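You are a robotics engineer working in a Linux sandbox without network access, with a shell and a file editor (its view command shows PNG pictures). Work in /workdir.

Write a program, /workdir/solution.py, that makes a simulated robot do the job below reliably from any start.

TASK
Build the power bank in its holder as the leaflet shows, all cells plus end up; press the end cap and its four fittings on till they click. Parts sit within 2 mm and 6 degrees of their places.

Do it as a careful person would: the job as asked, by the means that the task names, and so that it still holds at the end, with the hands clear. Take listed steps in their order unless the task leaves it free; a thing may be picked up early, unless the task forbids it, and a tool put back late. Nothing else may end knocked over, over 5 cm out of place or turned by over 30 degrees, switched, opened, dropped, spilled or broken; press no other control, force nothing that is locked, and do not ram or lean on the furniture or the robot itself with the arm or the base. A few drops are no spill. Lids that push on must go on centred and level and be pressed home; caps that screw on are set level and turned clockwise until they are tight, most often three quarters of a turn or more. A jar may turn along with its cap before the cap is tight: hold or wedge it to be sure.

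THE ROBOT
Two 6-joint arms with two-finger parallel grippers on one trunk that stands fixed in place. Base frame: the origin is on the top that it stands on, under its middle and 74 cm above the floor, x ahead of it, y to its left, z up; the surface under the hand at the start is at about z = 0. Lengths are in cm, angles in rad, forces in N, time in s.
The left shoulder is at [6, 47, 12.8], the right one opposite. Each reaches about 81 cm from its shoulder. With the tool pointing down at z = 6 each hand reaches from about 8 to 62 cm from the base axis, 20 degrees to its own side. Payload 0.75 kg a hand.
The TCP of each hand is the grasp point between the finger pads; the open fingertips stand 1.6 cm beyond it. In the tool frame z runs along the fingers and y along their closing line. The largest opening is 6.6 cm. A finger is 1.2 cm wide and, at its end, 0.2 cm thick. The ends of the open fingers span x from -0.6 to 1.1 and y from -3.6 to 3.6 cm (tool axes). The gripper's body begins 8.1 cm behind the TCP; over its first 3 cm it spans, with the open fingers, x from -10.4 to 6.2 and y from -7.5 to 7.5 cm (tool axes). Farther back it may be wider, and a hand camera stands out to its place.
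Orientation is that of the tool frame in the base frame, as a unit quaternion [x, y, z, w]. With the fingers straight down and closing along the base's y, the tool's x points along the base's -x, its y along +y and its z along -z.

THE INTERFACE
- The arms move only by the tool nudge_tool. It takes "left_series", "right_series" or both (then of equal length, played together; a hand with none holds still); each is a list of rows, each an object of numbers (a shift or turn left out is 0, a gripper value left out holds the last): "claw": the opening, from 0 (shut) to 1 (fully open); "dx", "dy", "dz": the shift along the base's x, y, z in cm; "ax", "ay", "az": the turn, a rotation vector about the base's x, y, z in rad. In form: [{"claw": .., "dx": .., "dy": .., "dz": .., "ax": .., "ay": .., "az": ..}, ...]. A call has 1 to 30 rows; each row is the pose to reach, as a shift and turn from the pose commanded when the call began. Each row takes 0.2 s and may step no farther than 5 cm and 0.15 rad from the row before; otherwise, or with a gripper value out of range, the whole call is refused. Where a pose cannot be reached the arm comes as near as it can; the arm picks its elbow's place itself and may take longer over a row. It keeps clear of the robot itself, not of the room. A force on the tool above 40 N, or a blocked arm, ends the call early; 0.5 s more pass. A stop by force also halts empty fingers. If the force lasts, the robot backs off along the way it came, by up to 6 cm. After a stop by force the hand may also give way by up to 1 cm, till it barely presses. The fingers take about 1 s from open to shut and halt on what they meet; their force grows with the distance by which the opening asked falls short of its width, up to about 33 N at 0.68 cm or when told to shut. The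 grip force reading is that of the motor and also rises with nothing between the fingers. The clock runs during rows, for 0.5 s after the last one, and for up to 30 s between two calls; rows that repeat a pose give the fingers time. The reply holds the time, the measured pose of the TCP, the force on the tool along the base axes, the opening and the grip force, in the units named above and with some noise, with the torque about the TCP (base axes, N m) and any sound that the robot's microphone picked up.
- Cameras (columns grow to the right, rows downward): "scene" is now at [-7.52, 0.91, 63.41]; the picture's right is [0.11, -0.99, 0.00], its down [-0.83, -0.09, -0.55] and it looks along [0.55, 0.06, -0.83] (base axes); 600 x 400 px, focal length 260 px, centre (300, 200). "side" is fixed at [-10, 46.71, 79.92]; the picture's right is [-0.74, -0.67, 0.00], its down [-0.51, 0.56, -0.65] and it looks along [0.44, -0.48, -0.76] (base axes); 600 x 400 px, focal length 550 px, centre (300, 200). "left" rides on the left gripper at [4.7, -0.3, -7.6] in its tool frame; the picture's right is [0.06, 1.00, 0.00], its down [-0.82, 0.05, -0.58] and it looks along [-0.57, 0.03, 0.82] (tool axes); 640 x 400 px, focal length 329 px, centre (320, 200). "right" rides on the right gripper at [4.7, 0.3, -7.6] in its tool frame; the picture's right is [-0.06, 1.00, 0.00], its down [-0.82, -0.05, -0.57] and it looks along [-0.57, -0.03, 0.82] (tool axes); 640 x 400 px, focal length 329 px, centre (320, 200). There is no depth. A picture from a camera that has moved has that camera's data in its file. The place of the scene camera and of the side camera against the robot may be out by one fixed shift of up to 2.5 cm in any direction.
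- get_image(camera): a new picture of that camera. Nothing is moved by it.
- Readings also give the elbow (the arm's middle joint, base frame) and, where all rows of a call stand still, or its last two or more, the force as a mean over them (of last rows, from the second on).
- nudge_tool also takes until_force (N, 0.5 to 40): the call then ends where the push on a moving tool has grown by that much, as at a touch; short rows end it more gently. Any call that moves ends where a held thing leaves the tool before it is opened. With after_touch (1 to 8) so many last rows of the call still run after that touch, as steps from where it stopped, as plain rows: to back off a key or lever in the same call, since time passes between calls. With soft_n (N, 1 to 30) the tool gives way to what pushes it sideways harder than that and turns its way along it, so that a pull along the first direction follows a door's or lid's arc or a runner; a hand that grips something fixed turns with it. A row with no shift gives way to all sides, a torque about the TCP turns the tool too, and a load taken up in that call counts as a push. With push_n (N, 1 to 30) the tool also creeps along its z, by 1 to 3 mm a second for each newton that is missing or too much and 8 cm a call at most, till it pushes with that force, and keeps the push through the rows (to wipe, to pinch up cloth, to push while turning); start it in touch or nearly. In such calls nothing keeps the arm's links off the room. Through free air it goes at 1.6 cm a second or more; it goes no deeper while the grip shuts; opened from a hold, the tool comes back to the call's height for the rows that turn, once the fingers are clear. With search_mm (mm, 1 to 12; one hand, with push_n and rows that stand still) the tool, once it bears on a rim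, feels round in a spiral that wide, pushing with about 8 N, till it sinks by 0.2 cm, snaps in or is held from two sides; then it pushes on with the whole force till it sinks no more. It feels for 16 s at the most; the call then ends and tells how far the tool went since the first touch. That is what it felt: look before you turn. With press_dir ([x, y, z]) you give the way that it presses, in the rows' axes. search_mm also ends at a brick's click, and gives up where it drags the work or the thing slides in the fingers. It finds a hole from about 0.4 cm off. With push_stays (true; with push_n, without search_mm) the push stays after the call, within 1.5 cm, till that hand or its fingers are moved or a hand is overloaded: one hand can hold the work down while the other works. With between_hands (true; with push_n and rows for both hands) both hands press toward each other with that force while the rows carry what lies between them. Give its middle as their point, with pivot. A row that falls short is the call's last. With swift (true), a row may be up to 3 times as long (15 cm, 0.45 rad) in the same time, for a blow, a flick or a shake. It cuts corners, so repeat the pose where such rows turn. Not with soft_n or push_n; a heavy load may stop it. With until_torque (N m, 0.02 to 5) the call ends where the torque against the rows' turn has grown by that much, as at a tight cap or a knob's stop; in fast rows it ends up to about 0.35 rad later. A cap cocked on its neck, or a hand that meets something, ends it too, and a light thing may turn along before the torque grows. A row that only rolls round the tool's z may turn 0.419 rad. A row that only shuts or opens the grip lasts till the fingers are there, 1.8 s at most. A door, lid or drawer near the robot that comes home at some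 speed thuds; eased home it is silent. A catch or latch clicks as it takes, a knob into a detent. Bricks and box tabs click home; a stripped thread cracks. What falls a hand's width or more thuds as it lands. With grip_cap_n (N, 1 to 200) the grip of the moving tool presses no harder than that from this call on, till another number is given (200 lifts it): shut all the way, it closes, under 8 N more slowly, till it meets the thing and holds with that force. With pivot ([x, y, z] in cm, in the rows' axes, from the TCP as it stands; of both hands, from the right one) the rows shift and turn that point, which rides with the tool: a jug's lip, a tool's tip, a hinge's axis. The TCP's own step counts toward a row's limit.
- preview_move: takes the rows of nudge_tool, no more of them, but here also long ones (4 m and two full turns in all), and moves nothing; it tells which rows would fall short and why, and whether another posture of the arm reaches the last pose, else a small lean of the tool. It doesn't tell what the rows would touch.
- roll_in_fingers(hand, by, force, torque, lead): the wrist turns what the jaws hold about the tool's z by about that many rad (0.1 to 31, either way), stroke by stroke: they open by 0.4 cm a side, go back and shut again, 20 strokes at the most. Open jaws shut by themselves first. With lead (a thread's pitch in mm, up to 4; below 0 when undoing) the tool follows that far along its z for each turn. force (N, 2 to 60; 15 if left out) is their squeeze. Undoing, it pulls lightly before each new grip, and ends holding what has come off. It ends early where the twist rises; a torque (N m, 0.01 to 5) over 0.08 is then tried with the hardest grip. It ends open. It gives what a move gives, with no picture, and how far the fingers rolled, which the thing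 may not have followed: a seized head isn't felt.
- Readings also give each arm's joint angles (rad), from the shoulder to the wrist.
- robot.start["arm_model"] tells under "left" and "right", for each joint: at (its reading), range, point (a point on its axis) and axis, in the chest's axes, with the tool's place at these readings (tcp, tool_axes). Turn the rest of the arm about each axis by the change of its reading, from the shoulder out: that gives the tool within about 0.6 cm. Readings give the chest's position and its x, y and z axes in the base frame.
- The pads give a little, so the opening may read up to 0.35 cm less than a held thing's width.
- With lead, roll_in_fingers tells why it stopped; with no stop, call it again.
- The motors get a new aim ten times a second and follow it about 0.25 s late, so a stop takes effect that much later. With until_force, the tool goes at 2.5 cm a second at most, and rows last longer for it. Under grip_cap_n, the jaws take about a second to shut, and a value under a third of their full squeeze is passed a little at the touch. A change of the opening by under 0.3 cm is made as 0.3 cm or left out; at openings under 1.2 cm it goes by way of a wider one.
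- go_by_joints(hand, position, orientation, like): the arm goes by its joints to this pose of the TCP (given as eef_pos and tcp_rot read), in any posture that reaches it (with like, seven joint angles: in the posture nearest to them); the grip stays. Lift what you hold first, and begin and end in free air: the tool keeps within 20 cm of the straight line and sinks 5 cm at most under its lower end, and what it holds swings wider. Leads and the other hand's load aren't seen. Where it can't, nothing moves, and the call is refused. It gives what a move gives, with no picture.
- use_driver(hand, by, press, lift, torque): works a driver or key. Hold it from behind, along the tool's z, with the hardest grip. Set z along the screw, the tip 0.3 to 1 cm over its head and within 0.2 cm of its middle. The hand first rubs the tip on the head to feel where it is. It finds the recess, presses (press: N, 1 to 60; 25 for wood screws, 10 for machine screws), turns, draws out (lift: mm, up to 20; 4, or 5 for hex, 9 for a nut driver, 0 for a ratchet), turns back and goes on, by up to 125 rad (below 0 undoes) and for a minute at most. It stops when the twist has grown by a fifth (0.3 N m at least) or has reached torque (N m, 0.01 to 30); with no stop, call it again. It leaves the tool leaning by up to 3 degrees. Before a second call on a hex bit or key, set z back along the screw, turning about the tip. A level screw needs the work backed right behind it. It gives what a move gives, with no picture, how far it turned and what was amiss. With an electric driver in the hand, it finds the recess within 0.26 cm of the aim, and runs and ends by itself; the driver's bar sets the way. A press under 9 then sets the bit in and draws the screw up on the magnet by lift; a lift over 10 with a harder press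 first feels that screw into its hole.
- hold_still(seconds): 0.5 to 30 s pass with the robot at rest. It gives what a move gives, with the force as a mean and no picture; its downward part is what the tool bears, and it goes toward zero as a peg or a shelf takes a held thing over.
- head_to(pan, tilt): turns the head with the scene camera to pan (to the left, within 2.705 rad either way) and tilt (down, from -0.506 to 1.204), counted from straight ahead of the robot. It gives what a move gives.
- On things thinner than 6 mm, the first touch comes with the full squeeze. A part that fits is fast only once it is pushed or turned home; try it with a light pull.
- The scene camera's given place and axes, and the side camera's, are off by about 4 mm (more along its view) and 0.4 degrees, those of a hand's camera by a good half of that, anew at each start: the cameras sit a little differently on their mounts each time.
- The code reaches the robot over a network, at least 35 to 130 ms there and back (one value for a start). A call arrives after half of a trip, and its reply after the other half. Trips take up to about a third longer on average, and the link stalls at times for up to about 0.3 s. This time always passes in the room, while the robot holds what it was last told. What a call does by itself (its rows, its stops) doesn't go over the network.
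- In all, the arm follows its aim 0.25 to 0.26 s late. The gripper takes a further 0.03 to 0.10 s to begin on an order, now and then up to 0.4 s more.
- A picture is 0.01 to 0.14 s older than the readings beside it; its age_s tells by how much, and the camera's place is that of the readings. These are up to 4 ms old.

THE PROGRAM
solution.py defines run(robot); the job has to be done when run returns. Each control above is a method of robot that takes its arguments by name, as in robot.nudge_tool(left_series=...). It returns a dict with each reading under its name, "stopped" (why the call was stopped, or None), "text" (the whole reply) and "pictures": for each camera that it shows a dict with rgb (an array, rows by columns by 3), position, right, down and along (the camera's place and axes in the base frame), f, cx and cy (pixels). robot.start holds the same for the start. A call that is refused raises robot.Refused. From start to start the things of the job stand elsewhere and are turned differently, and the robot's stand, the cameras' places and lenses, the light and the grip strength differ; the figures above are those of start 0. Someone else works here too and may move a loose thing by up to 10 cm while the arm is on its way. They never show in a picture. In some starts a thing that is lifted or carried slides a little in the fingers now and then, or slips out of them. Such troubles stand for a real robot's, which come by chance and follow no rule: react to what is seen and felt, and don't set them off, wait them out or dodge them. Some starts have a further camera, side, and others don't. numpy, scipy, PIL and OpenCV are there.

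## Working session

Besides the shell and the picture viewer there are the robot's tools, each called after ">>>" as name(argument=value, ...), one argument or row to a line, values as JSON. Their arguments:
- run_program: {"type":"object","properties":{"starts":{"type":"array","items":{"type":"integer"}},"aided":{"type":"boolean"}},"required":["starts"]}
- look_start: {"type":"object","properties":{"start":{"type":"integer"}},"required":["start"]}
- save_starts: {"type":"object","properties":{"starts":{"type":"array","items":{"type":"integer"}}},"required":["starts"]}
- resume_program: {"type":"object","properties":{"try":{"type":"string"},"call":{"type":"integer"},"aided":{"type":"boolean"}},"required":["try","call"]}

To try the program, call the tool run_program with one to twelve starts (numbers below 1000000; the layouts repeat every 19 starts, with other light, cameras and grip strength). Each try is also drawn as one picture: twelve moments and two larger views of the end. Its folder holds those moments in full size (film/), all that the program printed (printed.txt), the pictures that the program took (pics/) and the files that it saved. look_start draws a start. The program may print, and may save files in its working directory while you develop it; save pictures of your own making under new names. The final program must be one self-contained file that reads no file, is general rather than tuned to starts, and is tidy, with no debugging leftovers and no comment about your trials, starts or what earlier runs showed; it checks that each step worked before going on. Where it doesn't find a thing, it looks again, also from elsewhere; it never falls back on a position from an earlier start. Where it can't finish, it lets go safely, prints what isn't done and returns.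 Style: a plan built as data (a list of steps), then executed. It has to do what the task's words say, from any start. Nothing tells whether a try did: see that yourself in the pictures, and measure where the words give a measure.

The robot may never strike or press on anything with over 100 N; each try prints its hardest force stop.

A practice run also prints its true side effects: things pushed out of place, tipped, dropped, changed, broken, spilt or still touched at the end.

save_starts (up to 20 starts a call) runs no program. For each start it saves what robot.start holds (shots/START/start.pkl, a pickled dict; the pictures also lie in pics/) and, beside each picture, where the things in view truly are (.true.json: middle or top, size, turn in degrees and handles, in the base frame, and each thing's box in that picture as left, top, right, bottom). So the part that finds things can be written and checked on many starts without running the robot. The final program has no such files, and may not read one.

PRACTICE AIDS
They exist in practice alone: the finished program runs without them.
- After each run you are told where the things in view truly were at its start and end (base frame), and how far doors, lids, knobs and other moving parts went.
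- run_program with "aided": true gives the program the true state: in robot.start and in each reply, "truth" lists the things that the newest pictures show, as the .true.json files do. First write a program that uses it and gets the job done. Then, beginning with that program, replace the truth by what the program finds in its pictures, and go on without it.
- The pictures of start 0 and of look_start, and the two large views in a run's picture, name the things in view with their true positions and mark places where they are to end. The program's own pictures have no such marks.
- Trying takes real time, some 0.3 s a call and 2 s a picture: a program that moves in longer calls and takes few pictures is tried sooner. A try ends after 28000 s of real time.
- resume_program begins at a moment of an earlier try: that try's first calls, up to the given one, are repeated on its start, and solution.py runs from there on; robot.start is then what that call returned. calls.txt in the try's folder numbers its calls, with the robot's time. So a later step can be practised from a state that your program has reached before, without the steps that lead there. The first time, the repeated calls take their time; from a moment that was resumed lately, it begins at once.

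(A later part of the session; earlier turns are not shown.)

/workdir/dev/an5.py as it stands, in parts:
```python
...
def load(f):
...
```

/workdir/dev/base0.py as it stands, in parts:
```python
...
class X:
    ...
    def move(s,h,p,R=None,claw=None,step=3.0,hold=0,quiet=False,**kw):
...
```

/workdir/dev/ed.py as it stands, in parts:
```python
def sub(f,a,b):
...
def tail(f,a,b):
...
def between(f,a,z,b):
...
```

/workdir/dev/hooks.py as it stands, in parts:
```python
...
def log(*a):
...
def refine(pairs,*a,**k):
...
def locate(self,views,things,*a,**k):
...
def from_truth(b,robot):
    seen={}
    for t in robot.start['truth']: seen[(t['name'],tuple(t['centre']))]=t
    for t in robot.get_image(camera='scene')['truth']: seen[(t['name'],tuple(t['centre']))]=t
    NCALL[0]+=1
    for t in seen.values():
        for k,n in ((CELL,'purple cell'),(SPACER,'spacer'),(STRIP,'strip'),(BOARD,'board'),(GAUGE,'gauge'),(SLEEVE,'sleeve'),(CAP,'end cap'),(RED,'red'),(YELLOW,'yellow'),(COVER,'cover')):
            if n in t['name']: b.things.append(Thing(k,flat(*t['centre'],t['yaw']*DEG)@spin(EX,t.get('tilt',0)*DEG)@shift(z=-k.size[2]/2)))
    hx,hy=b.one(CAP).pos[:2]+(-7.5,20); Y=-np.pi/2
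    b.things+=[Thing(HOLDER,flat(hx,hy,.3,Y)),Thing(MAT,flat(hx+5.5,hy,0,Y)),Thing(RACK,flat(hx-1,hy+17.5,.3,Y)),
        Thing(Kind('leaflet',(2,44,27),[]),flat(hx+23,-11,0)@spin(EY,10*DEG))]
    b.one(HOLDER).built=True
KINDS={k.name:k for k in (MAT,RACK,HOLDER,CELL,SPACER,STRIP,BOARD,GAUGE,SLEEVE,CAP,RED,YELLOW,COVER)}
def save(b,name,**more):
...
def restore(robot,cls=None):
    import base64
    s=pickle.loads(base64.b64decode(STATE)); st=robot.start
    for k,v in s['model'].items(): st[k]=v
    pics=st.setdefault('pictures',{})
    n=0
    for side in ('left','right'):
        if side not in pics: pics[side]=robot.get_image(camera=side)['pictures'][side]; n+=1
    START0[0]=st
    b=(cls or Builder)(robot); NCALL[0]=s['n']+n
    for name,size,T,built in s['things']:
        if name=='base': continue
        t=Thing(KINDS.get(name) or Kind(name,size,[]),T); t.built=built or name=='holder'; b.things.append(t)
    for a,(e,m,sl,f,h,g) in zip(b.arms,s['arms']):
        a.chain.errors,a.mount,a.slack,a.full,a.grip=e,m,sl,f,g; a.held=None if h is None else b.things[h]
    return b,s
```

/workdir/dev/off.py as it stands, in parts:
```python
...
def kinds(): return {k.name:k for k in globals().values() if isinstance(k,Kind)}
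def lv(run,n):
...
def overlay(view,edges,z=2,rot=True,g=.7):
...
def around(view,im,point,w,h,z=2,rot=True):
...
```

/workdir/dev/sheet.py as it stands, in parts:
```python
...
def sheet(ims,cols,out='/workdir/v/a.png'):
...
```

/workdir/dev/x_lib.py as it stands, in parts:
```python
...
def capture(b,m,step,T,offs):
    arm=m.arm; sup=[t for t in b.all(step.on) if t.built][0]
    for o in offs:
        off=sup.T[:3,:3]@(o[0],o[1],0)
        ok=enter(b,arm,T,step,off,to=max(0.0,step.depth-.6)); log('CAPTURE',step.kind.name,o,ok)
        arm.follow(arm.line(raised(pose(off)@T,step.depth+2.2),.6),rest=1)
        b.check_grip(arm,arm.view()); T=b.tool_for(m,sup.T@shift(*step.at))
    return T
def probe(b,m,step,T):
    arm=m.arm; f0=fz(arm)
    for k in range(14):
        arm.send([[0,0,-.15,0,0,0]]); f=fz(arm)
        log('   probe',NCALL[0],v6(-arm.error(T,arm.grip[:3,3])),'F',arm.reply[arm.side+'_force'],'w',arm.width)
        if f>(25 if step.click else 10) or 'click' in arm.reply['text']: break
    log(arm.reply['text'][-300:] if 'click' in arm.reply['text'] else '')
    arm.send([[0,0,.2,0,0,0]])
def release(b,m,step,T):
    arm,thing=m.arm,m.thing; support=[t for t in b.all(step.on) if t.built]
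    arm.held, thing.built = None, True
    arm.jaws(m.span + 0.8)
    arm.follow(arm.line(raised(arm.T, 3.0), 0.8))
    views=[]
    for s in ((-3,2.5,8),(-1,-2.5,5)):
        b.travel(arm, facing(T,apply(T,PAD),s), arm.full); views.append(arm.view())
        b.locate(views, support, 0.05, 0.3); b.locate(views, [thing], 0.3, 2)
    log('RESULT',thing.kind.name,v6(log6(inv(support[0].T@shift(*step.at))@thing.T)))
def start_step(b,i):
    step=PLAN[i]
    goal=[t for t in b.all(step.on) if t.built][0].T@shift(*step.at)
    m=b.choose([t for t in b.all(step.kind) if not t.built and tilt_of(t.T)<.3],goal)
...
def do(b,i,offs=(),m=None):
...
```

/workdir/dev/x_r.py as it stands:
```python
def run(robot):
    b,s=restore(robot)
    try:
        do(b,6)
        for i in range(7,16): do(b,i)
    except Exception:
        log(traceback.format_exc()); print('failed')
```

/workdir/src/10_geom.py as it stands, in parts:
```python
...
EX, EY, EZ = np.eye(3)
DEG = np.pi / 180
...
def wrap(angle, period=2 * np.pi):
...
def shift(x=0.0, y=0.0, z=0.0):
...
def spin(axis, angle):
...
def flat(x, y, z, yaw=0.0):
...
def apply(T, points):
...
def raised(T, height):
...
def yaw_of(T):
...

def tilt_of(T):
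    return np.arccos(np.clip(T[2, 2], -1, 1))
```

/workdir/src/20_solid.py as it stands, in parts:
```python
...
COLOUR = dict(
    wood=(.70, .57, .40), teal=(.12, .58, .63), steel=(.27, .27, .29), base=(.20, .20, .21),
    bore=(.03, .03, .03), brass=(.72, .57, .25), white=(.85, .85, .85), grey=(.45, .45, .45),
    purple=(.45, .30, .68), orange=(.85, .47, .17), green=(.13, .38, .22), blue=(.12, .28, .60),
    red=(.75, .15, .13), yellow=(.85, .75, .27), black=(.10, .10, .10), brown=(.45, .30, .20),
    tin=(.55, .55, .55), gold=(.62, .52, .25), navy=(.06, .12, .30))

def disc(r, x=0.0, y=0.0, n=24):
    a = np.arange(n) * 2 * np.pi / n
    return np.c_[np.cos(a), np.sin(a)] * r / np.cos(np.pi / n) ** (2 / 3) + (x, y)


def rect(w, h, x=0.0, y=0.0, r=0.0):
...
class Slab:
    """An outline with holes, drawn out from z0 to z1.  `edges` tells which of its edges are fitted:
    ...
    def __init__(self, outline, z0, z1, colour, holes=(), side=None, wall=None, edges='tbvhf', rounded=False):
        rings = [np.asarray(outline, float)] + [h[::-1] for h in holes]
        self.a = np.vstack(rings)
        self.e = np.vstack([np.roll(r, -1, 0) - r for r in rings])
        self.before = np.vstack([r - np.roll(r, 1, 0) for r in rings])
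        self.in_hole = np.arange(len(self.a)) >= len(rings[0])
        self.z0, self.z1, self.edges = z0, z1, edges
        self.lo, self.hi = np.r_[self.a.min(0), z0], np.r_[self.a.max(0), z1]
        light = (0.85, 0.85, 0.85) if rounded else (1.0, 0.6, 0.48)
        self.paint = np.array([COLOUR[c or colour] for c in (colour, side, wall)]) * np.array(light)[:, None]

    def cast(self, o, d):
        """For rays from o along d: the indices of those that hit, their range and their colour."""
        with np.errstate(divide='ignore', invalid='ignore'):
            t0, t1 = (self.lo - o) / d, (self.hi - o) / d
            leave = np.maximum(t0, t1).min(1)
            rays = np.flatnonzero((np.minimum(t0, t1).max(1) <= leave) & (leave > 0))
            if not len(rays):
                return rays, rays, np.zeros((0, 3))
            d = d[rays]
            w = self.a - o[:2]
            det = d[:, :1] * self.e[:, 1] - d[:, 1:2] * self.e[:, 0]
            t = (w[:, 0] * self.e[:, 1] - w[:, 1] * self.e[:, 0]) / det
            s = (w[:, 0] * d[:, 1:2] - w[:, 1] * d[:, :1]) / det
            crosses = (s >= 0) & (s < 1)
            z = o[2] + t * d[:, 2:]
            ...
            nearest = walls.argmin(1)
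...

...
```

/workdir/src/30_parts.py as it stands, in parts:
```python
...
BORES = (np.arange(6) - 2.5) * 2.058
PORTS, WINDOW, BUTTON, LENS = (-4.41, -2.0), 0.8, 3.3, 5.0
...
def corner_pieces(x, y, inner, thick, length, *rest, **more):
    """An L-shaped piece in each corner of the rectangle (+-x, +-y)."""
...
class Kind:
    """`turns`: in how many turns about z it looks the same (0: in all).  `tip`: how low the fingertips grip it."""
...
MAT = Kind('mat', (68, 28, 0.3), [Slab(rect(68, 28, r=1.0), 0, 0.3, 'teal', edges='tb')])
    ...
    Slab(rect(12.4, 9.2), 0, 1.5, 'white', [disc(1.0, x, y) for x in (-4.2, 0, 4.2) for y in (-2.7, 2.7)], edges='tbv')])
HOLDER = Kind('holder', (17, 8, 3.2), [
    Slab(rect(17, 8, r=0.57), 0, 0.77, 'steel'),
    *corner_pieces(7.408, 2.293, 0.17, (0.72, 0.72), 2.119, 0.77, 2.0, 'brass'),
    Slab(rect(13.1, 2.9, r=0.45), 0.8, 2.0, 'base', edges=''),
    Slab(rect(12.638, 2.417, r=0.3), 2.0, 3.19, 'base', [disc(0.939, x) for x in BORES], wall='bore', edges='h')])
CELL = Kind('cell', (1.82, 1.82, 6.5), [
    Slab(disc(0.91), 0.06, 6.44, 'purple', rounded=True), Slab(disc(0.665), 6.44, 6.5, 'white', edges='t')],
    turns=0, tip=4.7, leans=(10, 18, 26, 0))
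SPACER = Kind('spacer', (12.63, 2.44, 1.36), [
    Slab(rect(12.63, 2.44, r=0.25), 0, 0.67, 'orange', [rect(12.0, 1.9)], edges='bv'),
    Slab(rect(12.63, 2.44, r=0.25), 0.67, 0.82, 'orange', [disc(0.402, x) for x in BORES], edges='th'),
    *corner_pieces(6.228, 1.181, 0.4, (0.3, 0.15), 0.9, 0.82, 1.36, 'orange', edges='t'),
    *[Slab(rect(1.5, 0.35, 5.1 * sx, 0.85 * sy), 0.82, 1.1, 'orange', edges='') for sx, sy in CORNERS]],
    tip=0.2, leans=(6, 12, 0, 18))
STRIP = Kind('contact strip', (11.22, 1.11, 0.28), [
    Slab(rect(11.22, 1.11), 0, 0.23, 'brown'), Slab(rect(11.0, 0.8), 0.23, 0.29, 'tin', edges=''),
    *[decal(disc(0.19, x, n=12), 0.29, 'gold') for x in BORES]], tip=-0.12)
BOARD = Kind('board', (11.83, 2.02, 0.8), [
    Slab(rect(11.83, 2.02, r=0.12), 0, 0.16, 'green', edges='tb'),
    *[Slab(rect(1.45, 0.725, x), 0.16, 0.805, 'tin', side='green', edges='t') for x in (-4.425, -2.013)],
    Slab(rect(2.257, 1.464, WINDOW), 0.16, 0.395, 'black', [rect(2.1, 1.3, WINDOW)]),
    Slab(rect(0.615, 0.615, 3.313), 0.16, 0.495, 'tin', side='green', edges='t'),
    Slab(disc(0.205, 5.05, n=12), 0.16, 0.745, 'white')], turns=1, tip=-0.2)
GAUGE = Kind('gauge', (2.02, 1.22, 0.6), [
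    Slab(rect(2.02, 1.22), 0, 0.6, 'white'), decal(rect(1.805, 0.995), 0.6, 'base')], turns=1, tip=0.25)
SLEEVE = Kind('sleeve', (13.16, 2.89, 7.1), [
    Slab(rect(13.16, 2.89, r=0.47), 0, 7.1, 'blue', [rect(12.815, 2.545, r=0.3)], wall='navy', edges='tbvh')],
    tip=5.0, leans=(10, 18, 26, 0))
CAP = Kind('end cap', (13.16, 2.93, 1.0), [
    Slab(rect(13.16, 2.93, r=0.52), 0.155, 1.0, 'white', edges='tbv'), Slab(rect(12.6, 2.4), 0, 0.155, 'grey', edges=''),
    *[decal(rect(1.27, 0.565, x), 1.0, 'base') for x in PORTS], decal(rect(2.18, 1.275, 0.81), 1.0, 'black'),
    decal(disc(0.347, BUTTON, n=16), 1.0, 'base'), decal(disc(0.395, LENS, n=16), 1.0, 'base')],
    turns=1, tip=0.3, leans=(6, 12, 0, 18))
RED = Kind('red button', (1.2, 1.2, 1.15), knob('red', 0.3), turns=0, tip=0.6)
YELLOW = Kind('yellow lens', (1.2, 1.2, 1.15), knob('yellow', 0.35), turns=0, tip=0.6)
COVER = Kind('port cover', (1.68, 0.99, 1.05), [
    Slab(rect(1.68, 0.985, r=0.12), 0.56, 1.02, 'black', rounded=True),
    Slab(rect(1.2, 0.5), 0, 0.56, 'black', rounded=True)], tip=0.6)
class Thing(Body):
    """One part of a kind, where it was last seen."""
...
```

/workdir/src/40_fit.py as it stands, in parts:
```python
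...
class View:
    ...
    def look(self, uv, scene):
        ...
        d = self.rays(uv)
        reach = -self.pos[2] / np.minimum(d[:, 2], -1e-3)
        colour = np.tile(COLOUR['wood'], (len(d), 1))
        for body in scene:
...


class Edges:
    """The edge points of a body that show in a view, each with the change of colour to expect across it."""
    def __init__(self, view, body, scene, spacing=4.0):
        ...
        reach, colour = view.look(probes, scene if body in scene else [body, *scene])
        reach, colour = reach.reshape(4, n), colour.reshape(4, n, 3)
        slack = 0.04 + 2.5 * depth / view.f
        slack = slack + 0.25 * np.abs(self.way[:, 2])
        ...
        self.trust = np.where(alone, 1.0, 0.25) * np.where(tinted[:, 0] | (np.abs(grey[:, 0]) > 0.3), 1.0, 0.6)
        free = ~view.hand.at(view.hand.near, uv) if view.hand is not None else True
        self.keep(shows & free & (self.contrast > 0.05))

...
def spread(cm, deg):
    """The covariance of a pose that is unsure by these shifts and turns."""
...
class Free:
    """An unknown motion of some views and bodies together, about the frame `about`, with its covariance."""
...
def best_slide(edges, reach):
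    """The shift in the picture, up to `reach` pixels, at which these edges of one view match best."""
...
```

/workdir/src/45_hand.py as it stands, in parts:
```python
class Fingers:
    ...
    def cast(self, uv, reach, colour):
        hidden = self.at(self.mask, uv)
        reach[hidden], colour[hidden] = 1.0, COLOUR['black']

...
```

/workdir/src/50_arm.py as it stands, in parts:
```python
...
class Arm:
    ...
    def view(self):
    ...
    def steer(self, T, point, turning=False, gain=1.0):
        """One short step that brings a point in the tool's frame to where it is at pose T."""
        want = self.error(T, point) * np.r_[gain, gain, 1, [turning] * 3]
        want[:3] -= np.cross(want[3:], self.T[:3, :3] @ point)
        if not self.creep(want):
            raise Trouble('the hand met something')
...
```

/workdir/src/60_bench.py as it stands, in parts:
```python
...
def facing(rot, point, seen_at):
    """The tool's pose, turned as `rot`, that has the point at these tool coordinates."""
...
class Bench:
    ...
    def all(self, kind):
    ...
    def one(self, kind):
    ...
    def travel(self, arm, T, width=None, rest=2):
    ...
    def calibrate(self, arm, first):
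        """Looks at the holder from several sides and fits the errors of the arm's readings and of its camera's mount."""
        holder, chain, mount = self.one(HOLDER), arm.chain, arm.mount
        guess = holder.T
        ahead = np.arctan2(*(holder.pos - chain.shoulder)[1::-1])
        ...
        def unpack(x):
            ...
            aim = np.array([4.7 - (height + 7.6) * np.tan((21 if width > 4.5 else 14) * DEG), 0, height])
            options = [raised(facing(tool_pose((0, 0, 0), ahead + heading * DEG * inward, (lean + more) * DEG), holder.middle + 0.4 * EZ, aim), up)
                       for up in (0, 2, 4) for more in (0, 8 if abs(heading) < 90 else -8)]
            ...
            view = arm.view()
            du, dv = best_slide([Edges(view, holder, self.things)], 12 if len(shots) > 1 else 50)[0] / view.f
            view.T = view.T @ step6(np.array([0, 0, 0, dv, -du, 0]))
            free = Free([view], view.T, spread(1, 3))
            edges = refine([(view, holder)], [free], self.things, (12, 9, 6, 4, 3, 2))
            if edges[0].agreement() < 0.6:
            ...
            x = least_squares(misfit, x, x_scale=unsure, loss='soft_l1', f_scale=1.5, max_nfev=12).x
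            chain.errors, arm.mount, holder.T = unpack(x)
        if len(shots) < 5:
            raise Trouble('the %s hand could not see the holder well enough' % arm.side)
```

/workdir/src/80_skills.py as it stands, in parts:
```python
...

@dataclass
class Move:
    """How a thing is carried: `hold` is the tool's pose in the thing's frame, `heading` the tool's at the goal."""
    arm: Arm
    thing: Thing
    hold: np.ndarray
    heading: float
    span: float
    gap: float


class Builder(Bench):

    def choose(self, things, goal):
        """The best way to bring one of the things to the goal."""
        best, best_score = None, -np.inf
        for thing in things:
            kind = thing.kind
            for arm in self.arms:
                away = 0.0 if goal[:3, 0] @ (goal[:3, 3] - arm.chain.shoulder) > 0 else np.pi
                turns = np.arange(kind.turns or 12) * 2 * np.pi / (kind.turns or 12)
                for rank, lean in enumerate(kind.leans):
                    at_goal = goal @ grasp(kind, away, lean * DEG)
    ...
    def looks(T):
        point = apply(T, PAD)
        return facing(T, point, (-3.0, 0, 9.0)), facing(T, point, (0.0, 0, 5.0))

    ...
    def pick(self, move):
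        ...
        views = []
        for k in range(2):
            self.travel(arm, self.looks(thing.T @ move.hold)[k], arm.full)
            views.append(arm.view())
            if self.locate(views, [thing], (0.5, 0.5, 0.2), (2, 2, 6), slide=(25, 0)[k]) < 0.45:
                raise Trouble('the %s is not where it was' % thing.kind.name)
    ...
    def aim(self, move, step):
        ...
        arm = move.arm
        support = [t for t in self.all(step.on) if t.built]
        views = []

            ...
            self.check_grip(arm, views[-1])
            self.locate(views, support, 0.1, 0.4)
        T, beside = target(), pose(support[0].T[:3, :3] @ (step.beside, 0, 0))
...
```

>>> resume_program(
  try="018_start18",
  call=465,
)

```text
start 18: the program ran to its end; ended at 702 s after 168 calls; force stops 0; side effects: none; picture: runs/019_start18/film.png
truly, at the start (base frame, cm): purple cell middle [22.5, 20.5, 3.6], turned -54.0 degrees; purple cell middle [12.7, 14.3, 3.3], turned 128.0 degrees; purple cell middle [17.1, -0.3, 3.3], turned 57.0 degrees; purple cell middle [47.6, 32.0, 3.6], turned -130.0 degrees; purple cell middle [32.0, 16.0, 3.9], turned -90.0 degrees; purple cell middle [32.0, 11.8, 3.9], turned -90.0 degrees; orange cell spacer middle [41.3, 29.6, 1.0], turned 81.0 degrees; contact strip middle [45.8, 23.5, 1.1], turned -92.0 degrees; green charge board middle [39.8, 7.5, 1.4], turned -88.0 degrees; charge gauge middle [45.8, 7.5, 1.3], turned -90.0 degrees; blue aluminium sleeve middle [49.0, -9.7, 3.8], turned 90.0 degrees; white end cap middle [37.8, -21.5, 1.5], turned -90.0 degrees; rubber port cover middle [20.9, -10.8, 0.6], turned -94.0 degrees; rubber port cover middle [22.1, 3.2, 0.9], turned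 -94.0 degrees; red power button middle [15.9, 6.9, 0.6], turned 95.0 degrees; power bank base middle [30.3, -1.5, 2.3], turned -90.0 degrees
truly, at the end (base frame, cm): purple cell middle [30.4, 1.5, 4.7], turned -60.0 degrees; purple cell middle [30.4, 3.5, 4.7], turned 120.0 degrees; purple cell middle [30.4, -6.7, 4.7], turned 62.0 degrees; purple cell middle [30.4, -4.7, 4.7], turned 178.0 degrees; purple cell middle [30.4, -2.6, 4.7], turned -119.0 degrees; purple cell middle [30.4, -0.6, 4.7], turned -118.0 degrees; orange cell spacer middle [30.4, -1.6, 8.0], turned 90.0 degrees; contact strip middle [30.4, -1.6, 8.3], turned -90.0 degrees; green charge board middle [30.4, -1.7, 8.9], turned 90.0 degrees; charge gauge middle [45.8, 7.5, 1.3], turned -90.0 degrees; blue aluminium sleeve middle [49.0, -9.7, 3.8], turned 90.0 degrees; white end cap middle [37.8, -21.5, 1.5], turned -90.0 degrees; rubber port cover middle [20.9, -10.8, 0.6], turned -94.0 degrees; rubber port cover middle [22.1, 3.2, 0.9], turned -94.0 degrees; red power button middle [15.9, 6.9, 0.6], turned 95.0 degrees; power bank base middle [30.4, -1.6, 2.3], turned -90.0 degrees
failed
```

```bash
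cd /workdir; grep -v "creep\|SAVED" runs/019_start18/log.txt | sed 's/ \+/ /g' | cut -c1-135
```

```text
STEP 6 spacer 466 left [41.3 29.6 0.32] gap 1.4 lean 6 time 287 cpu 1
 locate 468 spacer agree 0.95 moved [ 0.7 -3.5 1. ] mm [-0.2 -0.4 -0.8] deg at [41.37 29.25 0.42] tilt 0.5
 locate 470 spacer agree 1.00 moved [0. 0. 0.2] mm [-0.1 -0.2 -0.1] deg at [41.37 29.25 0.44] tilt 0.7
 grip 478 agree 0.91 moved [-0. 0.1 0.6] mm [ 0.2 -0.5 -0. ] deg w 2.32 slid 0.12
 grip 480 agree 0.91 moved [ 0.1 -0. -0. ] mm [0.1 0.1 0. ] deg w 2.32 slid 0.02
 locate 480 holder agree 0.93 moved [0.4 0.4 0.1] mm [ 0.1 -0. 0. ] deg at [30.15 -1.81 0.34] tilt 0.1
 grip 482 agree 0.90 moved [-0. 0. 0.1] mm [ 0.2 -0.1 -0. ] deg w 2.32 slid 0.02
 locate 482 holder agree 0.80 moved [-0.1 -0.1 -0.2] mm [ 0.1 0.2 -0. ] deg at [30.15 -1.82 0.32] tilt 0.2
 IN off (0, 0, 0) err0 [ 0.3 -0.5 9.6] mm [-0.3 -0.6 0.1] deg now [-0.8 1.5 -0.6] mm [-0.1 -0.6 0.2] deg
 probe 501 [-0.5 1.6 0.7] mm [-0.1 -0.6 0.2] deg F [-0.9, -0.7, -3.3] w 2.32
 probe 502 [-0.1 1.1 0.7] mm [-0.2 -0.7 0.2] deg F [4.4, -12.0, 1.2] w 2.32
 probe 503 [0. 0.3 0.3] mm [-0.4 -0.7 0.2] deg F [6.6, -15.8, 3.2] w 2.32
 probe 504 [ 0. 0.6 -0.6] mm [-0.4 -0.7 0.2] deg F [6.3, -17.6, 3.2] w 2.32
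 probe 505 [ 0.1 0.4 -0.9] mm [-0.7 -0.8 0.2] deg F [8.3, -19.6, 6.3] w 2.32
 probe 506 [ 0.1 0.4 -0.9] mm [-0.7 -0.8 0.2] deg F [4.0, -8.8, 2.3] w 2.32
 probe 507 [ 0.3 0.3 -0.9] mm [-0.7 -0.8 0.2] deg F [4.4, -11.1, 3.7] w 2.32
 probe 508 [ 0.7 -0.3 -1.1] mm [-0.9 -0.9 0.2] deg F [7.8, -16.9, 8.3] w 2.32
 probe 509 [ 0.6 -0.2 -1.1] mm [-0.9 -0.9 0.2] deg F [7.5, -17.2, 8.5] w 2.32
 probe 510 [ 0.7 -0.3 -1.1] mm [-1.3 -1.1 0.2] deg F [7.8, -17.0, 9.9] w 2.32
 probe 511 [ 0.6 -0.2 -1.2] mm [-1.3 -1.2 0.2] deg F [7.4, -17.7, 9.9] w 2.32
 probe 512 [ 0.7 -0.5 -1.1] mm [-1.4 -1.1 0.2] deg F [2.5, -6.7, 7.1] w 2.32
 probe 513 [ 1. -0.8 -1.1] mm [-1.6 -1.3 0.2] deg F [3.1, -10.3, 11.1] w 2.32

 locate 518 holder agree 0.92 moved [0.1 0.1 0. ] mm [-0. 0.1 0.1] deg at [30.15 -1.81 0.32] tilt 0.2
 locate 518 spacer agree 0.88 moved [ 0.1 0. -0.4] mm [ 1. 0.3 -0.1] deg at [30.27 -1.92 7.23] tilt 1.0
 locate 520 holder agree 0.97 moved [-0.1 0. 0. ] mm [-0. -0.1 0. ] deg at [30.15 -1.81 0.32] tilt 0.1
 locate 520 spacer agree 0.92 moved [-0.4 0.7 0.9] mm [0.4 0.1 0.1] deg at [30.23 -1.85 7.32] tilt 0.8
RESULT spacer [ 0.2 0.7 -0.5] mm [ 0.1 1.4 -179.8] deg
STEP 7 contact strip 520 left [45.8 23.5 0.96] gap 1.4 lean 6 time 329 cpu 2
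 locate 522 contact strip agree 0.75 moved [-0. -3.7 2.3] mm [ 0.1 -0.2 -0.5] deg at [45.8 23.13 1.19] tilt 0.3
 locate 524 contact strip agree 0.93 moved [0. 0.6 0.9] mm [ 0.8 -0.6 0.1] deg at [45.8 23.19 1.28] tilt 1.2
 grip 532 agree 1.00 moved [-0.6 0.1 1.9] mm [ 0. -1.2 -0.3] deg w 0.99 slid 0.31
 grip 534 agree 0.93 moved [-0.1 -0. 0.3] mm [ 0. -0.1 -0.1] deg w 0.99 slid 0.05
 locate 534 spacer agree 0.81 moved [-0.2 -0.4 -0.2] mm [0.1 0.1 0.2] deg at [30.2 -1.89 7.3 ] tilt 0.6
 grip 536 agree 1.00 moved [ 0. 0. -0.1] mm [0. 0.1 0. ] deg w 0.99 slid 0.01
 locate 536 spacer agree 0.70 moved [0.2 0.2 0.1] mm [ 0.3 -0.1 0. ] deg at [30.23 -1.87 7.31] tilt 0.8
 IN off (0, 0, 0) err0 [ 0.1 -0.1 8.2] mm [-0.6 -0.5 0.1] deg now [-0.1 0.3 1.3] mm [-1. -0.7 0.2] deg
 probe 575 [-0. 0.1 2.4] mm [-1.1 -0.6 0.2] deg F [8.6, -15.1, 1.5] w 0.99
 probe 576 [-0.3 -0.2 2.3] mm [-1.2 -0.8 0.4] deg F [10.5, -21.3, 5.2] w 0.99
 probe 577 [-0.3 -0.3 2.2] mm [-1.5 -0.9 0.4] deg F [10.3, -20.2, 6.5] w 0.99
 probe 578 [-0.4 -0.4 2.3] mm [-1.5 -0.8 0.4] deg F [10.0, -18.8, 6.8] w 0.99
 probe 579 [-0.3 -0.4 2.3] mm [-1.7 -1. 0.4] deg F [9.6, -17.8, 8.2] w 0.99
 probe 580 [-0.3 -0.5 2.4] mm [-1.7 -1. 0.3] deg F [9.2, -17.3, 7.8] w 0.99
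 probe 581 [-0.2 -0.9 2.4] mm [-1.8 -1.1 0.3] deg F [8.9, -16.7, 9.7] w 0.99
 probe 582 [-0.1 -1. 2.4] mm [-1.9 -1.1 0.3] deg F [7.3, -13.7, 7.8] w 0.99
 probe 583 [ 0.5 -1.8 2.3] mm [-2.1 -1.2 0.4] deg F [8.5, -15.7, 11.5] w 0.99

 locate 588 spacer agree 0.73 moved [-0.5 -0.1 0.4] mm [-0.2 0. -0. ] deg at [30.17 -1.88 7.35] tilt 0.7
 locate 588 contact strip agree 0.91 moved [-0.7 0.7 -2.2] mm [ 1.5 0.8 -0.5] deg at [30.19 -1.99 8.14] tilt 1.2
 locate 590 spacer agree 0.96 moved [ 0.1 -0.1 -0.2] mm [-0.3 0. -0.1] deg at [30.19 -1.89 7.32] tilt 0.7
 locate 590 contact strip agree 0.83 moved [ 0. 0.1 -0.2] mm [0.2 0. 0. ] deg at [30.19 -1.99 8.12] tilt 1.1
RESULT contact strip [-1. -0.2 -0.2] mm [ 0.3 -0.7 -179.9] deg
STEP 8 board 590 left [39.8 7.5 1. ] gap 1.4 lean 0 time 383 cpu 3
 locate 593 board agree 0.85 moved [-1.4 -4.1 0.2] mm [ 0.2 -0.8 -0.5] deg at [39.66 7.09 1.02] tilt 0.8
 locate 595 board agree 0.87 moved [-0.1 -0.1 -0.1] mm [ 0.1 -0.1 -0.1] deg at [39.66 7.08 1.02] tilt 1.0
 grip 603 agree 0.85 moved [ 0.2 0. -0.6] mm [-0.9 0.2 0. ] deg w 1.86 slid 0.10
 grip 606 agree 0.83 moved [0. 0. 0.1] mm [-0.1 -0.1 -0.2] deg w 1.86 slid 0.02
 locate 606 spacer agree 0.75 moved [-0.3 -0.5 0.1] mm [ 0.3 0. -0. ] deg at [30.15 -1.94 7.33] tilt 0.7
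 grip 608 agree 0.83 moved [-0.1 0.1 0.3] mm [-0.2 -0.2 0.1] deg w 1.86 slid 0.06
 locate 608 spacer agree 0.78 moved [ 0.1 -0. -0. ] mm [ 0. -0. 0.1] deg at [30.17 -1.94 7.33] tilt 0.7
 IN off (0, 0, 0) err0 [-0.1 -0.1 5.9] mm [-0.1 -0.1 -0.2] deg now [0.2 0.6 0.2] mm [-0.1 -0.1 -0. ] deg
 probe 618 [0.4 0.3 0.9] mm [-0.2 -0.3 -0.1] deg F [12.4, -25.1, 4.1] w 1.86
 probe 619 [0.6 0.1 0.8] mm [-0.3 -0.4 -0. ] deg F [8.7, -19.4, 1.9] w 1.86
 probe 620 [ 1.1 -0.4 0.7] mm [-0.5 -0.4 -0. ] deg F [10.9, -24.1, 6.9] w 1.86
 probe 621 [ 1. -0.2 0.7] mm [-0.5 -0.5 0.1] deg F [10.1, -24.7, 6.4] w 1.86
 probe 622 [1. 0.1 0.7] mm [-0.8 -0.5 0. ] deg F [10.7, -23.0, 7.2] w 1.86
 probe 623 [0.9 0.1 0.7] mm [-0.9 -0.5 -0. ] deg F [10.8, -22.7, 7.4] w 1.86
 probe 624 [1. 0.1 0.8] mm [-1. -0.6 -0. ] deg F [7.2, -14.3, 5.3] w 1.86
 probe 625 [ 1. -0.1 0.8] mm [-1.1 -0.7 0. ] deg F [7.6, -16.6, 6.9] w 1.86
 probe 626 [ 1.2 -0.5 0.7] mm [-1.2 -0.8 0.1] deg F [8.2, -18.9, 10.2] w 1.86

 locate 631 spacer agree 0.73 moved [ 0.5 -0.1 0.1] mm [ 0.1 -0. -0. ] deg at [30.21 -1.95 7.34] tilt 0.7
 locate 631 board agree 0.90 moved [-0.7 -0.4 -1.3] mm [ 0.5 3.1 -0.7] deg at [30.21 -2.05 8.38] tilt 1.8
 locate 633 spacer agree 0.91 moved [ 0.1 0.1 -0.1] mm [-0.1 0. -0.1] deg at [30.22 -1.94 7.33] tilt 0.7
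 locate 633 board agree 0.90 moved [-0. 0.4 0.4] mm [ 0.5 -0.7 0.2] deg at [30.2 -2.01 8.42] tilt 1.0
RESULT board [-0.7 0. -0.2] mm [ 1.6 0.3 -0.3] deg
Traceback (most recent call last):
 File "solution.py", line 1344, in run
 for i in range(7,16): do(b,i)
 ~~^^^^^
 File "solution.py", line 1327, in do
 step=PLAN[i]; m=m or start_step(b,i)
 ~~~~~~~~~~^^^^^
 File "solution.py", line 1324, in start_step
 log('STEP',i,step.kind.name,NCALL[0],m.arm.side,m.thing.pos,'gap',m.gap,'lean %.0f'%(180-tilt_of(m.hold)/DEG),'time %.0f cpu %.0f'%(ti
 ^^^^^
AttributeError: 'NoneType' object has no attribute 'arm'
```

```bash
cd /workdir && python3 dev/ov.py 019 @640,500,420,600 c3 524 532 536 590 595 633 && echo ok
```

```text
ok
```

View /workdir/v/a.png

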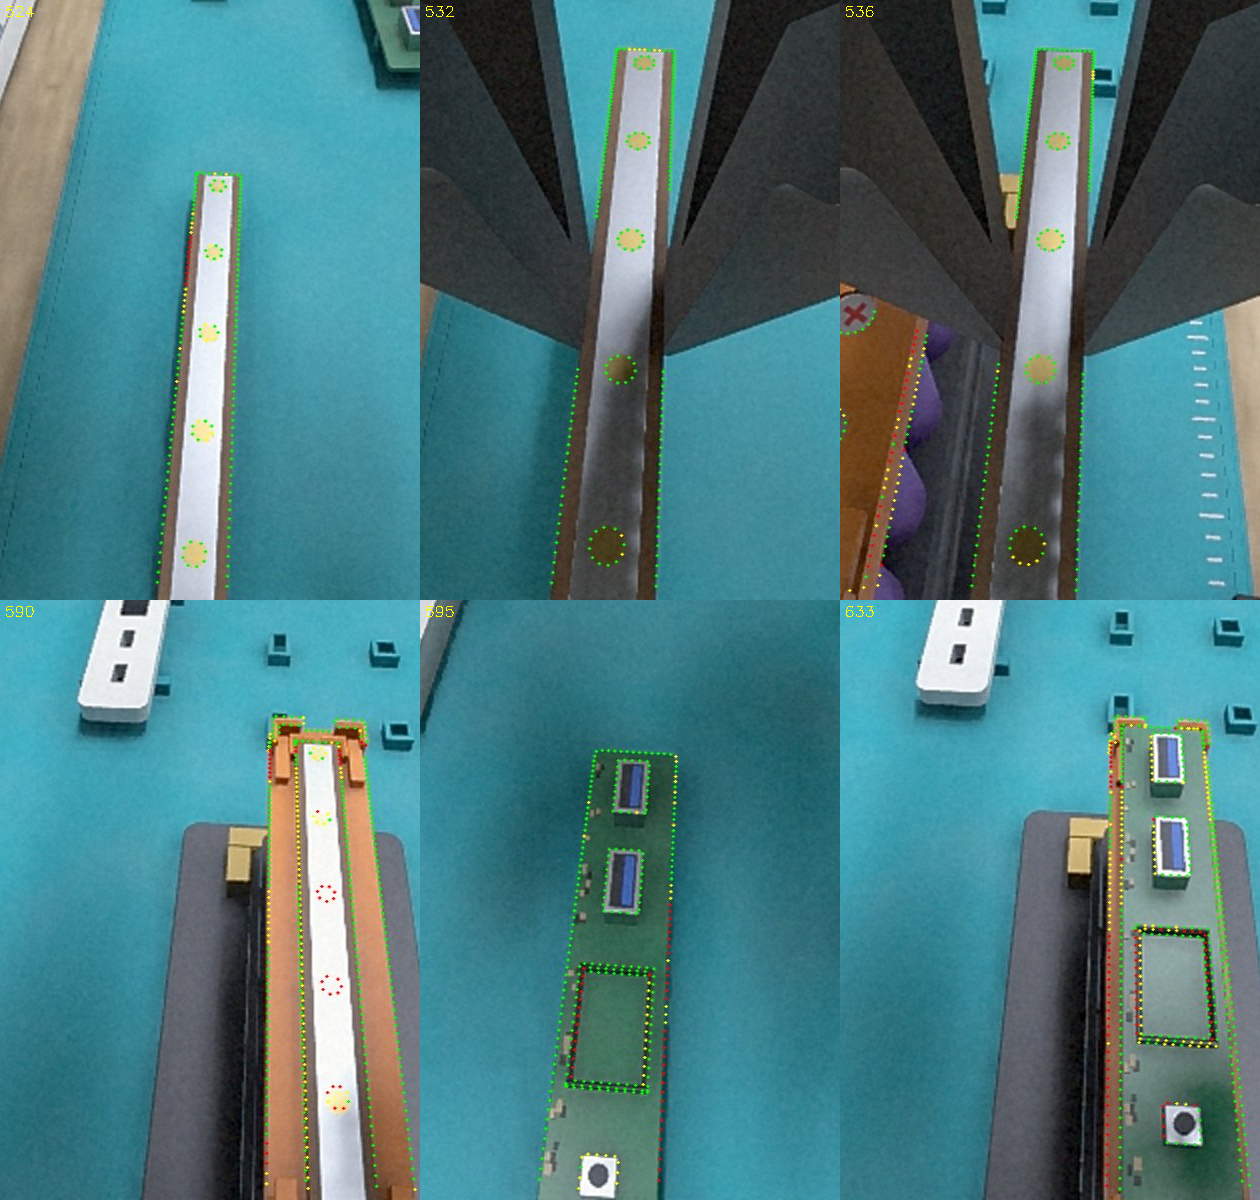

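```bash
cd /workdir && cat > dev/an8.py <<'E'
exec(open('/workdir/dev/off.py').read())
ims=[]
for n,p in ((520,(2,0,.8)),(536,(3,0,.8)),(478,(2,0,.8)),(470,(3,0,.8))):
    v=lv('019',n); s=[t for t in v.things if t.kind is SPACER][0]
    f=Free([s],s.T,spread(.1,1)); ed=refine([(v,s)],[f],v.things,(4,3,2,2))
    for ee in (ed,[]): ims.append(around(v,overlay(v,ee,3),apply(s.T,p),320,560,3))
sheet(ims,4)
E
python3 dev/an8.py && echo ok; head -3 runs/019_start18/calls.txt; tail -1 runs/019_start18/calls.txt
```

```text
ok
1 0.1 s get_image
2 4.3 s nudge_tool
3 8.5 s nudge_tool
633 702.0 s get_image
```

View /workdir/v/a.png

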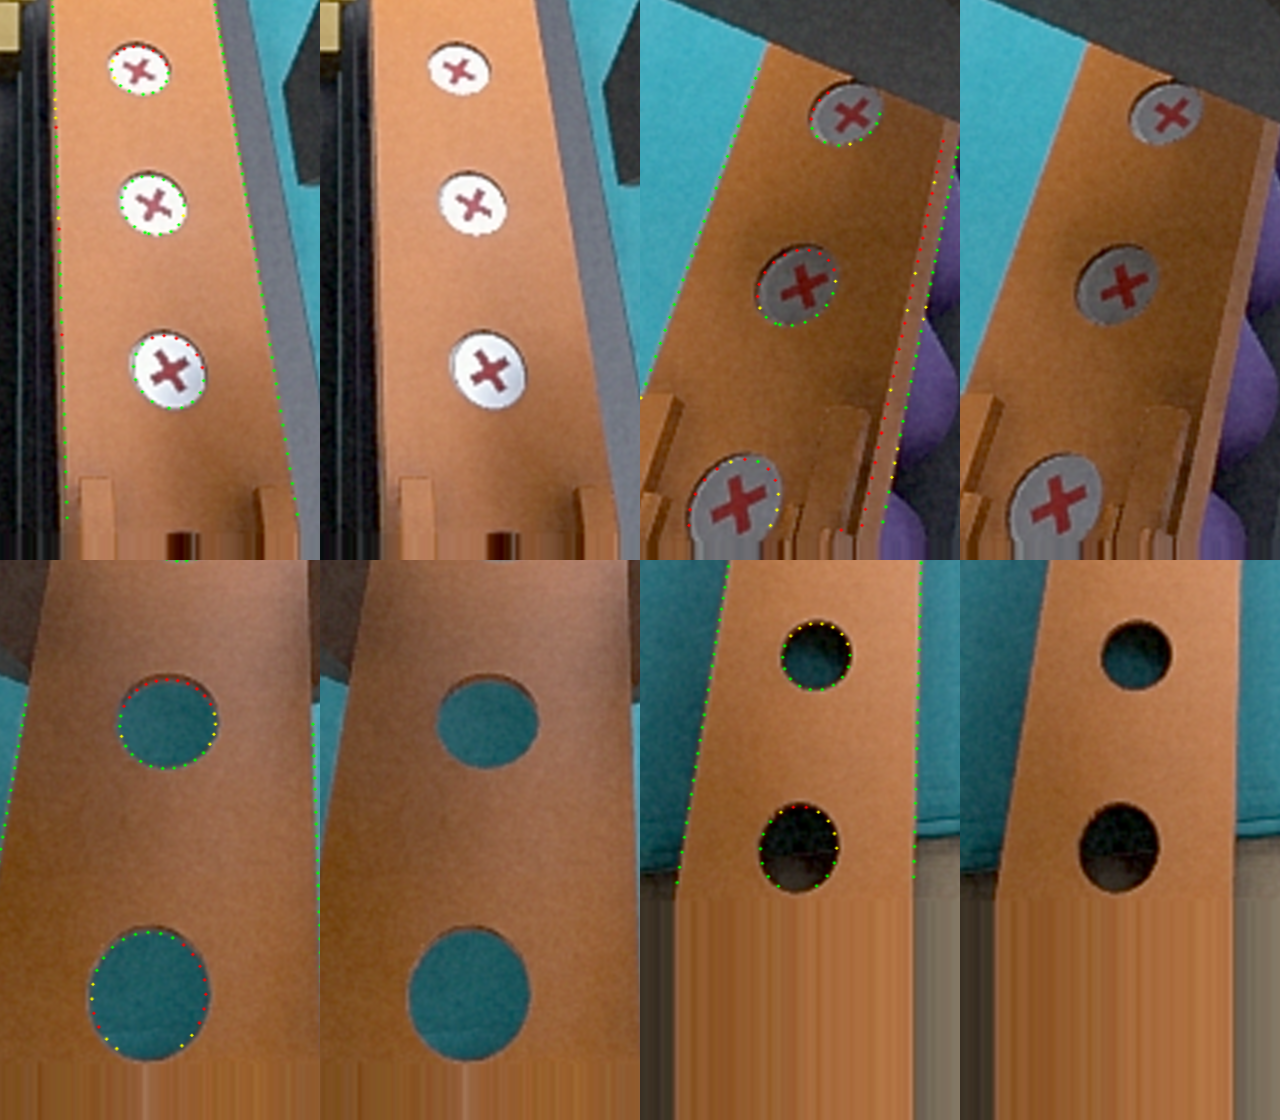

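```bash
cd /workdir && python3 - <<'E'
import sys; sys.path.insert(0,'dev')
from ed import *
between('src/30_parts.py',"HOLDER = Kind(","CELL = Kind","""HOLDER = Kind('holder', (17, 8, 0.8), [
    Slab(rect(17, 8, r=0.57), 0, 0.77, 'steel'),
    *corner_pieces(7.408, 2.293, 0.17, (0.72, 0.72), 2.119, 0.77, 2.0, 'brass')])
BASE = Kind('base', (14.8, 3.6, 2.39), [
    Slab(rect(13.1, 2.9, r=0.45), 0, 1.2, 'base', edges=''),
    Slab(rect(12.638, 2.417, r=0.3), 1.2, 2.39, 'base', [disc(0.939, x) for x in BORES], wall='bore', edges='h')])
""")
sub('src/30_parts.py',"""0, 0.67, 'orange', [rect(12.0, 1.9)], edges='bv'),
    Slab(rect(12.63, 2.44, r=0.25), 0.67, 0.82, 'orange', [disc(0.402, x) for x in BORES], edges='th'),""",
"""0, 0.72, 'orange', [rect(12.0, 1.9)], edges='bv'),
    Slab(rect(12.63, 2.44, r=0.25), 0.72, 0.82, 'orange', [disc(0.41, x) for x in BORES], edges='thf'),""")
# shading-only edges
sub('src/20_solid.py',"        self.paint = np.array([COLOUR[c or colour] for c in (colour, side, wall)]) * np.array(light)[:, None]",
"        self.paint = np.array([paint(c or colour, lit) for c, lit in zip((colour, side, wall), light)])")
sub('src/20_solid.py',"def disc(",'''def paint(name, light=1.0):
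    """Red, green and blue of a colour in that light, and its number."""
    return (*(light * c for c in COLOUR[name]), list(COLOUR).index(name))


def disc(''')
sub('src/20_solid.py',"np.zeros((0, 3))\n            d = d[rays]","np.zeros((0, 4))\n            d = d[rays]")
sub('src/40_fit.py',"np.tile(COLOUR['wood'], (len(d), 1))","np.tile(paint('wood'), (len(d), 1))")
sub('src/45_hand.py',"COLOUR['black']","paint('black')")
sub('src/40_fit.py',"        reach, colour = reach.reshape(4, n), colour.reshape(4, n, 3)\n","""        reach, colour = reach.reshape(4, n), colour.reshape(4, n, 4)
        shading, colour = colour[0, :, 3] == colour[1, :, 3], colour[..., :3]
""")
sub('src/40_fit.py',"        free = ~view.hand","        self.trust[shading] *= 0.25\n        free = ~view.hand")
s=open('src/60_bench.py').read()
s=s.replace('''        holder, chain, mount = self.one(HOLDER), arm.chain, arm.mount
        guess = holder.T''','''        holder, base, chain, mount = self.one(HOLDER), self.one(BASE), arm.chain, arm.mount
        guess = holder.T''')
s=s.replace("holder.middle + 0.4 * EZ, aim)","base.middle, aim)")
s=s.replace("best_slide([Edges(view, holder, self.things)], 12","best_slide([Edges(view, thing, self.things) for thing in (holder, base)], 12")
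s=s.replace('''            free = Free([view], view.T, spread(1, 3))
            edges = refine([(view, holder)], [free], self.things, (12, 9, 6, 4, 3, 2))''','''            free, play = Free([view], view.T, spread(1, 3)), Free([base], base.T, spread((0.03, 0.03, 0), (0, 0, 0.2)))
            edges = refine([(view, holder), (view, base)], [free, play], self.things, (12, 9, 6, 4, 3, 2))''')
s=s.replace('''            chain.errors, arm.mount, holder.T = unpack(x)
''','''            chain.errors, arm.mount, holder.T = unpack(x)
            base.T = raised(holder.T, 0.8)
''')
open('src/60_bench.py','w').write(s)
tail('src/90_plan.py','@dataclass','''@dataclass
class Step:
    """A part goes to `at` in the frame of the first of the parts `on`, guided over the last `depth` of its way down."""
    kind: Kind
    on: tuple
    at: tuple
    depth: float
    click: bool = False
    beside: float = 0.0


PLAN = [*[Step(CELL, (BASE,), (x, 0, 0.4), 2.0, beside=-0.4) for x in BORES[::-1]],
        Step(SPACER, (BASE, CELL), (0, 0, 6.2), 0.7),
        Step(STRIP, (SPACER,), (0, 0, 0.82), 0.55),
        Step(BOARD, (SPACER, STRIP), (0, 0, 1.12), 0.3),
        Step(GAUGE, (BOARD,), (WINDOW, 0, 0.16), 0.25),
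        Step(SLEEVE, (SPACER, BOARD, GAUGE), (0, 0, -5.0), 6.4),
        Step(CAP, (SLEEVE,), (0, 0, 6.95), 0.2, True),
        Step(RED, (CAP,), (BUTTON, 0, 0.45), 0.55, True),
        Step(YELLOW, (CAP,), (LENS, 0, 0.45), 0.55, True),
        *[Step(COVER, (CAP,), (x, 0, 0.45), 0.55, True) for x in PORTS]]
''')
sub('src/10_geom.py','def tilt_of(','''def level(T):
    return flat(*T[:3, 3], yaw_of(T))


def tilt_of(''')
sub('src/80_skills.py',"        support = [t for t in self.all(step.on) if t.built]\n        views = []","        support, views = self.support(step), []")
sub('src/80_skills.py',"self.locate(views, support, 0.1, 0.4)","self.locate(views, support, 0.1, (0.05, 0.05, 0.4))")
sub('src/80_skills.py',"    def choose(",'''    def support(self, step):
        return [thing for kind in step.on for thing in self.all(kind) if thing.built]

    def choose(''')
sub('src/80_skills.py',"return facing(T, point, (-3.0, 0, 9.0)), facing(T, point, (0.0, 0, 5.0))","return facing(T, point, (-3.5, 2.5, 9.0)), facing(T, point, (-2.0, -2.0, 6.0))")
sub('src/80_skills.py',"""        for k in range(2):
            self.travel(arm, self.looks(thing.T @ move.hold)[k], arm.full)
            views.append(arm.view())
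            if self.locate(views, [thing], (0.5, 0.5, 0.2), (2, 2, 6), slide=(25, 0)[k]) < 0.45:""","""        for k in range(2):
            self.travel(arm, self.looks(thing.T @ move.hold)[k], arm.full)
            views.append(arm.view())
            if self.locate(views, [thing], (0.5, 0.5, 0.06), (0.5, 0.5, 6), slide=(25, 0)[k]) < 0.45:""")
sub('src/50_arm.py',"        want[:3] -= np.cross(want[3:], self.T[:3, :3] @ point)\n","        want[2] = min(want[2], -0.05)\n        want[:3] -= np.cross(want[3:], self.T[:3, :3] @ point)\n")
sub('src/50_arm.py','"""One short step that brings','"""One short step down that brings')
s=open('dev/x_lib.py').read()
s=s.replace("[t for t in b.all(step.on) if t.built]","b.support(step)")
s=s.replace("b.locate(views, support, 0.05, 0.3); b.locate(views, [thing], 0.3, 2)","b.locate(views, support, 0.05, (.05,.05,0.3)); b.locate(views, [thing], 0.3, 2)")
s=s.replace("@thing.T)))\n","@thing.T)))\n    thing.T=flat(*thing.pos,yaw_of(support[0].T)+wrap(yaw_of(thing.T)-yaw_of(support[0].T),2*np.pi/(thing.kind.turns or 1e6)))\n    if thing.kind is CELL: thing.T=support[0].T@shift(*step.at)\n")
s=s.replace("if f>(25 if step.click else 10) or","if k>=(12 if step.click else 2) or")
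open('dev/x_lib.py','w').write(s)
sub('dev/hooks.py',"HOLDER,CELL","HOLDER,BASE,CELL")
sub('dev/hooks.py',"        if name=='base': continue\n","")
sub('dev/hooks.py',"t.built=built or name=='holder';","t.built=built and name!='holder';")
sub('dev/hooks.py',"Thing(MAT,flat","Thing(BASE,flat(hx,hy,1.1,Y)),Thing(MAT,flat")
sub('dev/hooks.py',"b.one(HOLDER).built","b.one(BASE).built")
open('dev/x_r.py','w').write('''def run(robot):
    b,s=restore(robot)
    b.one(HOLDER).T=level(b.one(HOLDER).T)
    base=Thing(BASE,raised(b.one(HOLDER).T,.8)); base.built=True; b.things.append(base)
    for c,x in zip(b.all(CELL),BORES): c.T=base.T@shift(x,0,.4)
    try:
        for i in range(6,16): do(b,i)
    except Exception:
        log(traceback.format_exc()); print('failed')
''')
E
cat > dev/an9.py <<'E'
exec(open('/workdir/dev/off.py').read())
import base64
class R: start=pickle.load(open('/workdir/shots/18/start.pkl','rb'))
def offline(f,n=18):
    R.start=pickle.load(open('/workdir/shots/%d/start.pkl'%n,'rb')); s=pickle.load(open(f,'rb')); R.start.update(s['model'])
    b=Builder(R); K=kinds()
    for name,size,T,built in s['things']:
        t=Thing(K.get(name) or Kind(name,size,[]),T); t.built=built; b.things.append(t)
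    for a,(e,m,sl,f,h,g) in zip(b.arms,s['arms']): a.chain.errors,a.mount=e,m
    return b
b=offline('runs/019_start18/s8.pkl')
bd=b.one(BOARD); bd.T=bd.T@spin(EZ,np.pi)
for k,g in ((GAUGE,bd.T@shift(WINDOW,0,.16)),(SLEEVE,bd.T@shift(0,0,-6)),(CAP,bd.T@shift(0,0,1)),(RED,bd.T@shift(3.3,0,1.5)),(YELLOW,bd.T@shift(5,0,1.5)),(COVER,bd.T@shift(-2,0,1.5))):
    m=b.choose(b.all(k),g) if b.all(k) else None; print(k.name,m and (m.arm.side,m.gap,180-tilt_of(m.hold)/DEG))
E
python3 dev/an9.py
```

```text
gauge None
sleeve None
end cap ('right', 1.4, np.float64(6.0))
red button ('right', 1.4, np.float64(0.0))
yellow lens None
port cover ('right', 1.4, np.float64(6.0))
```

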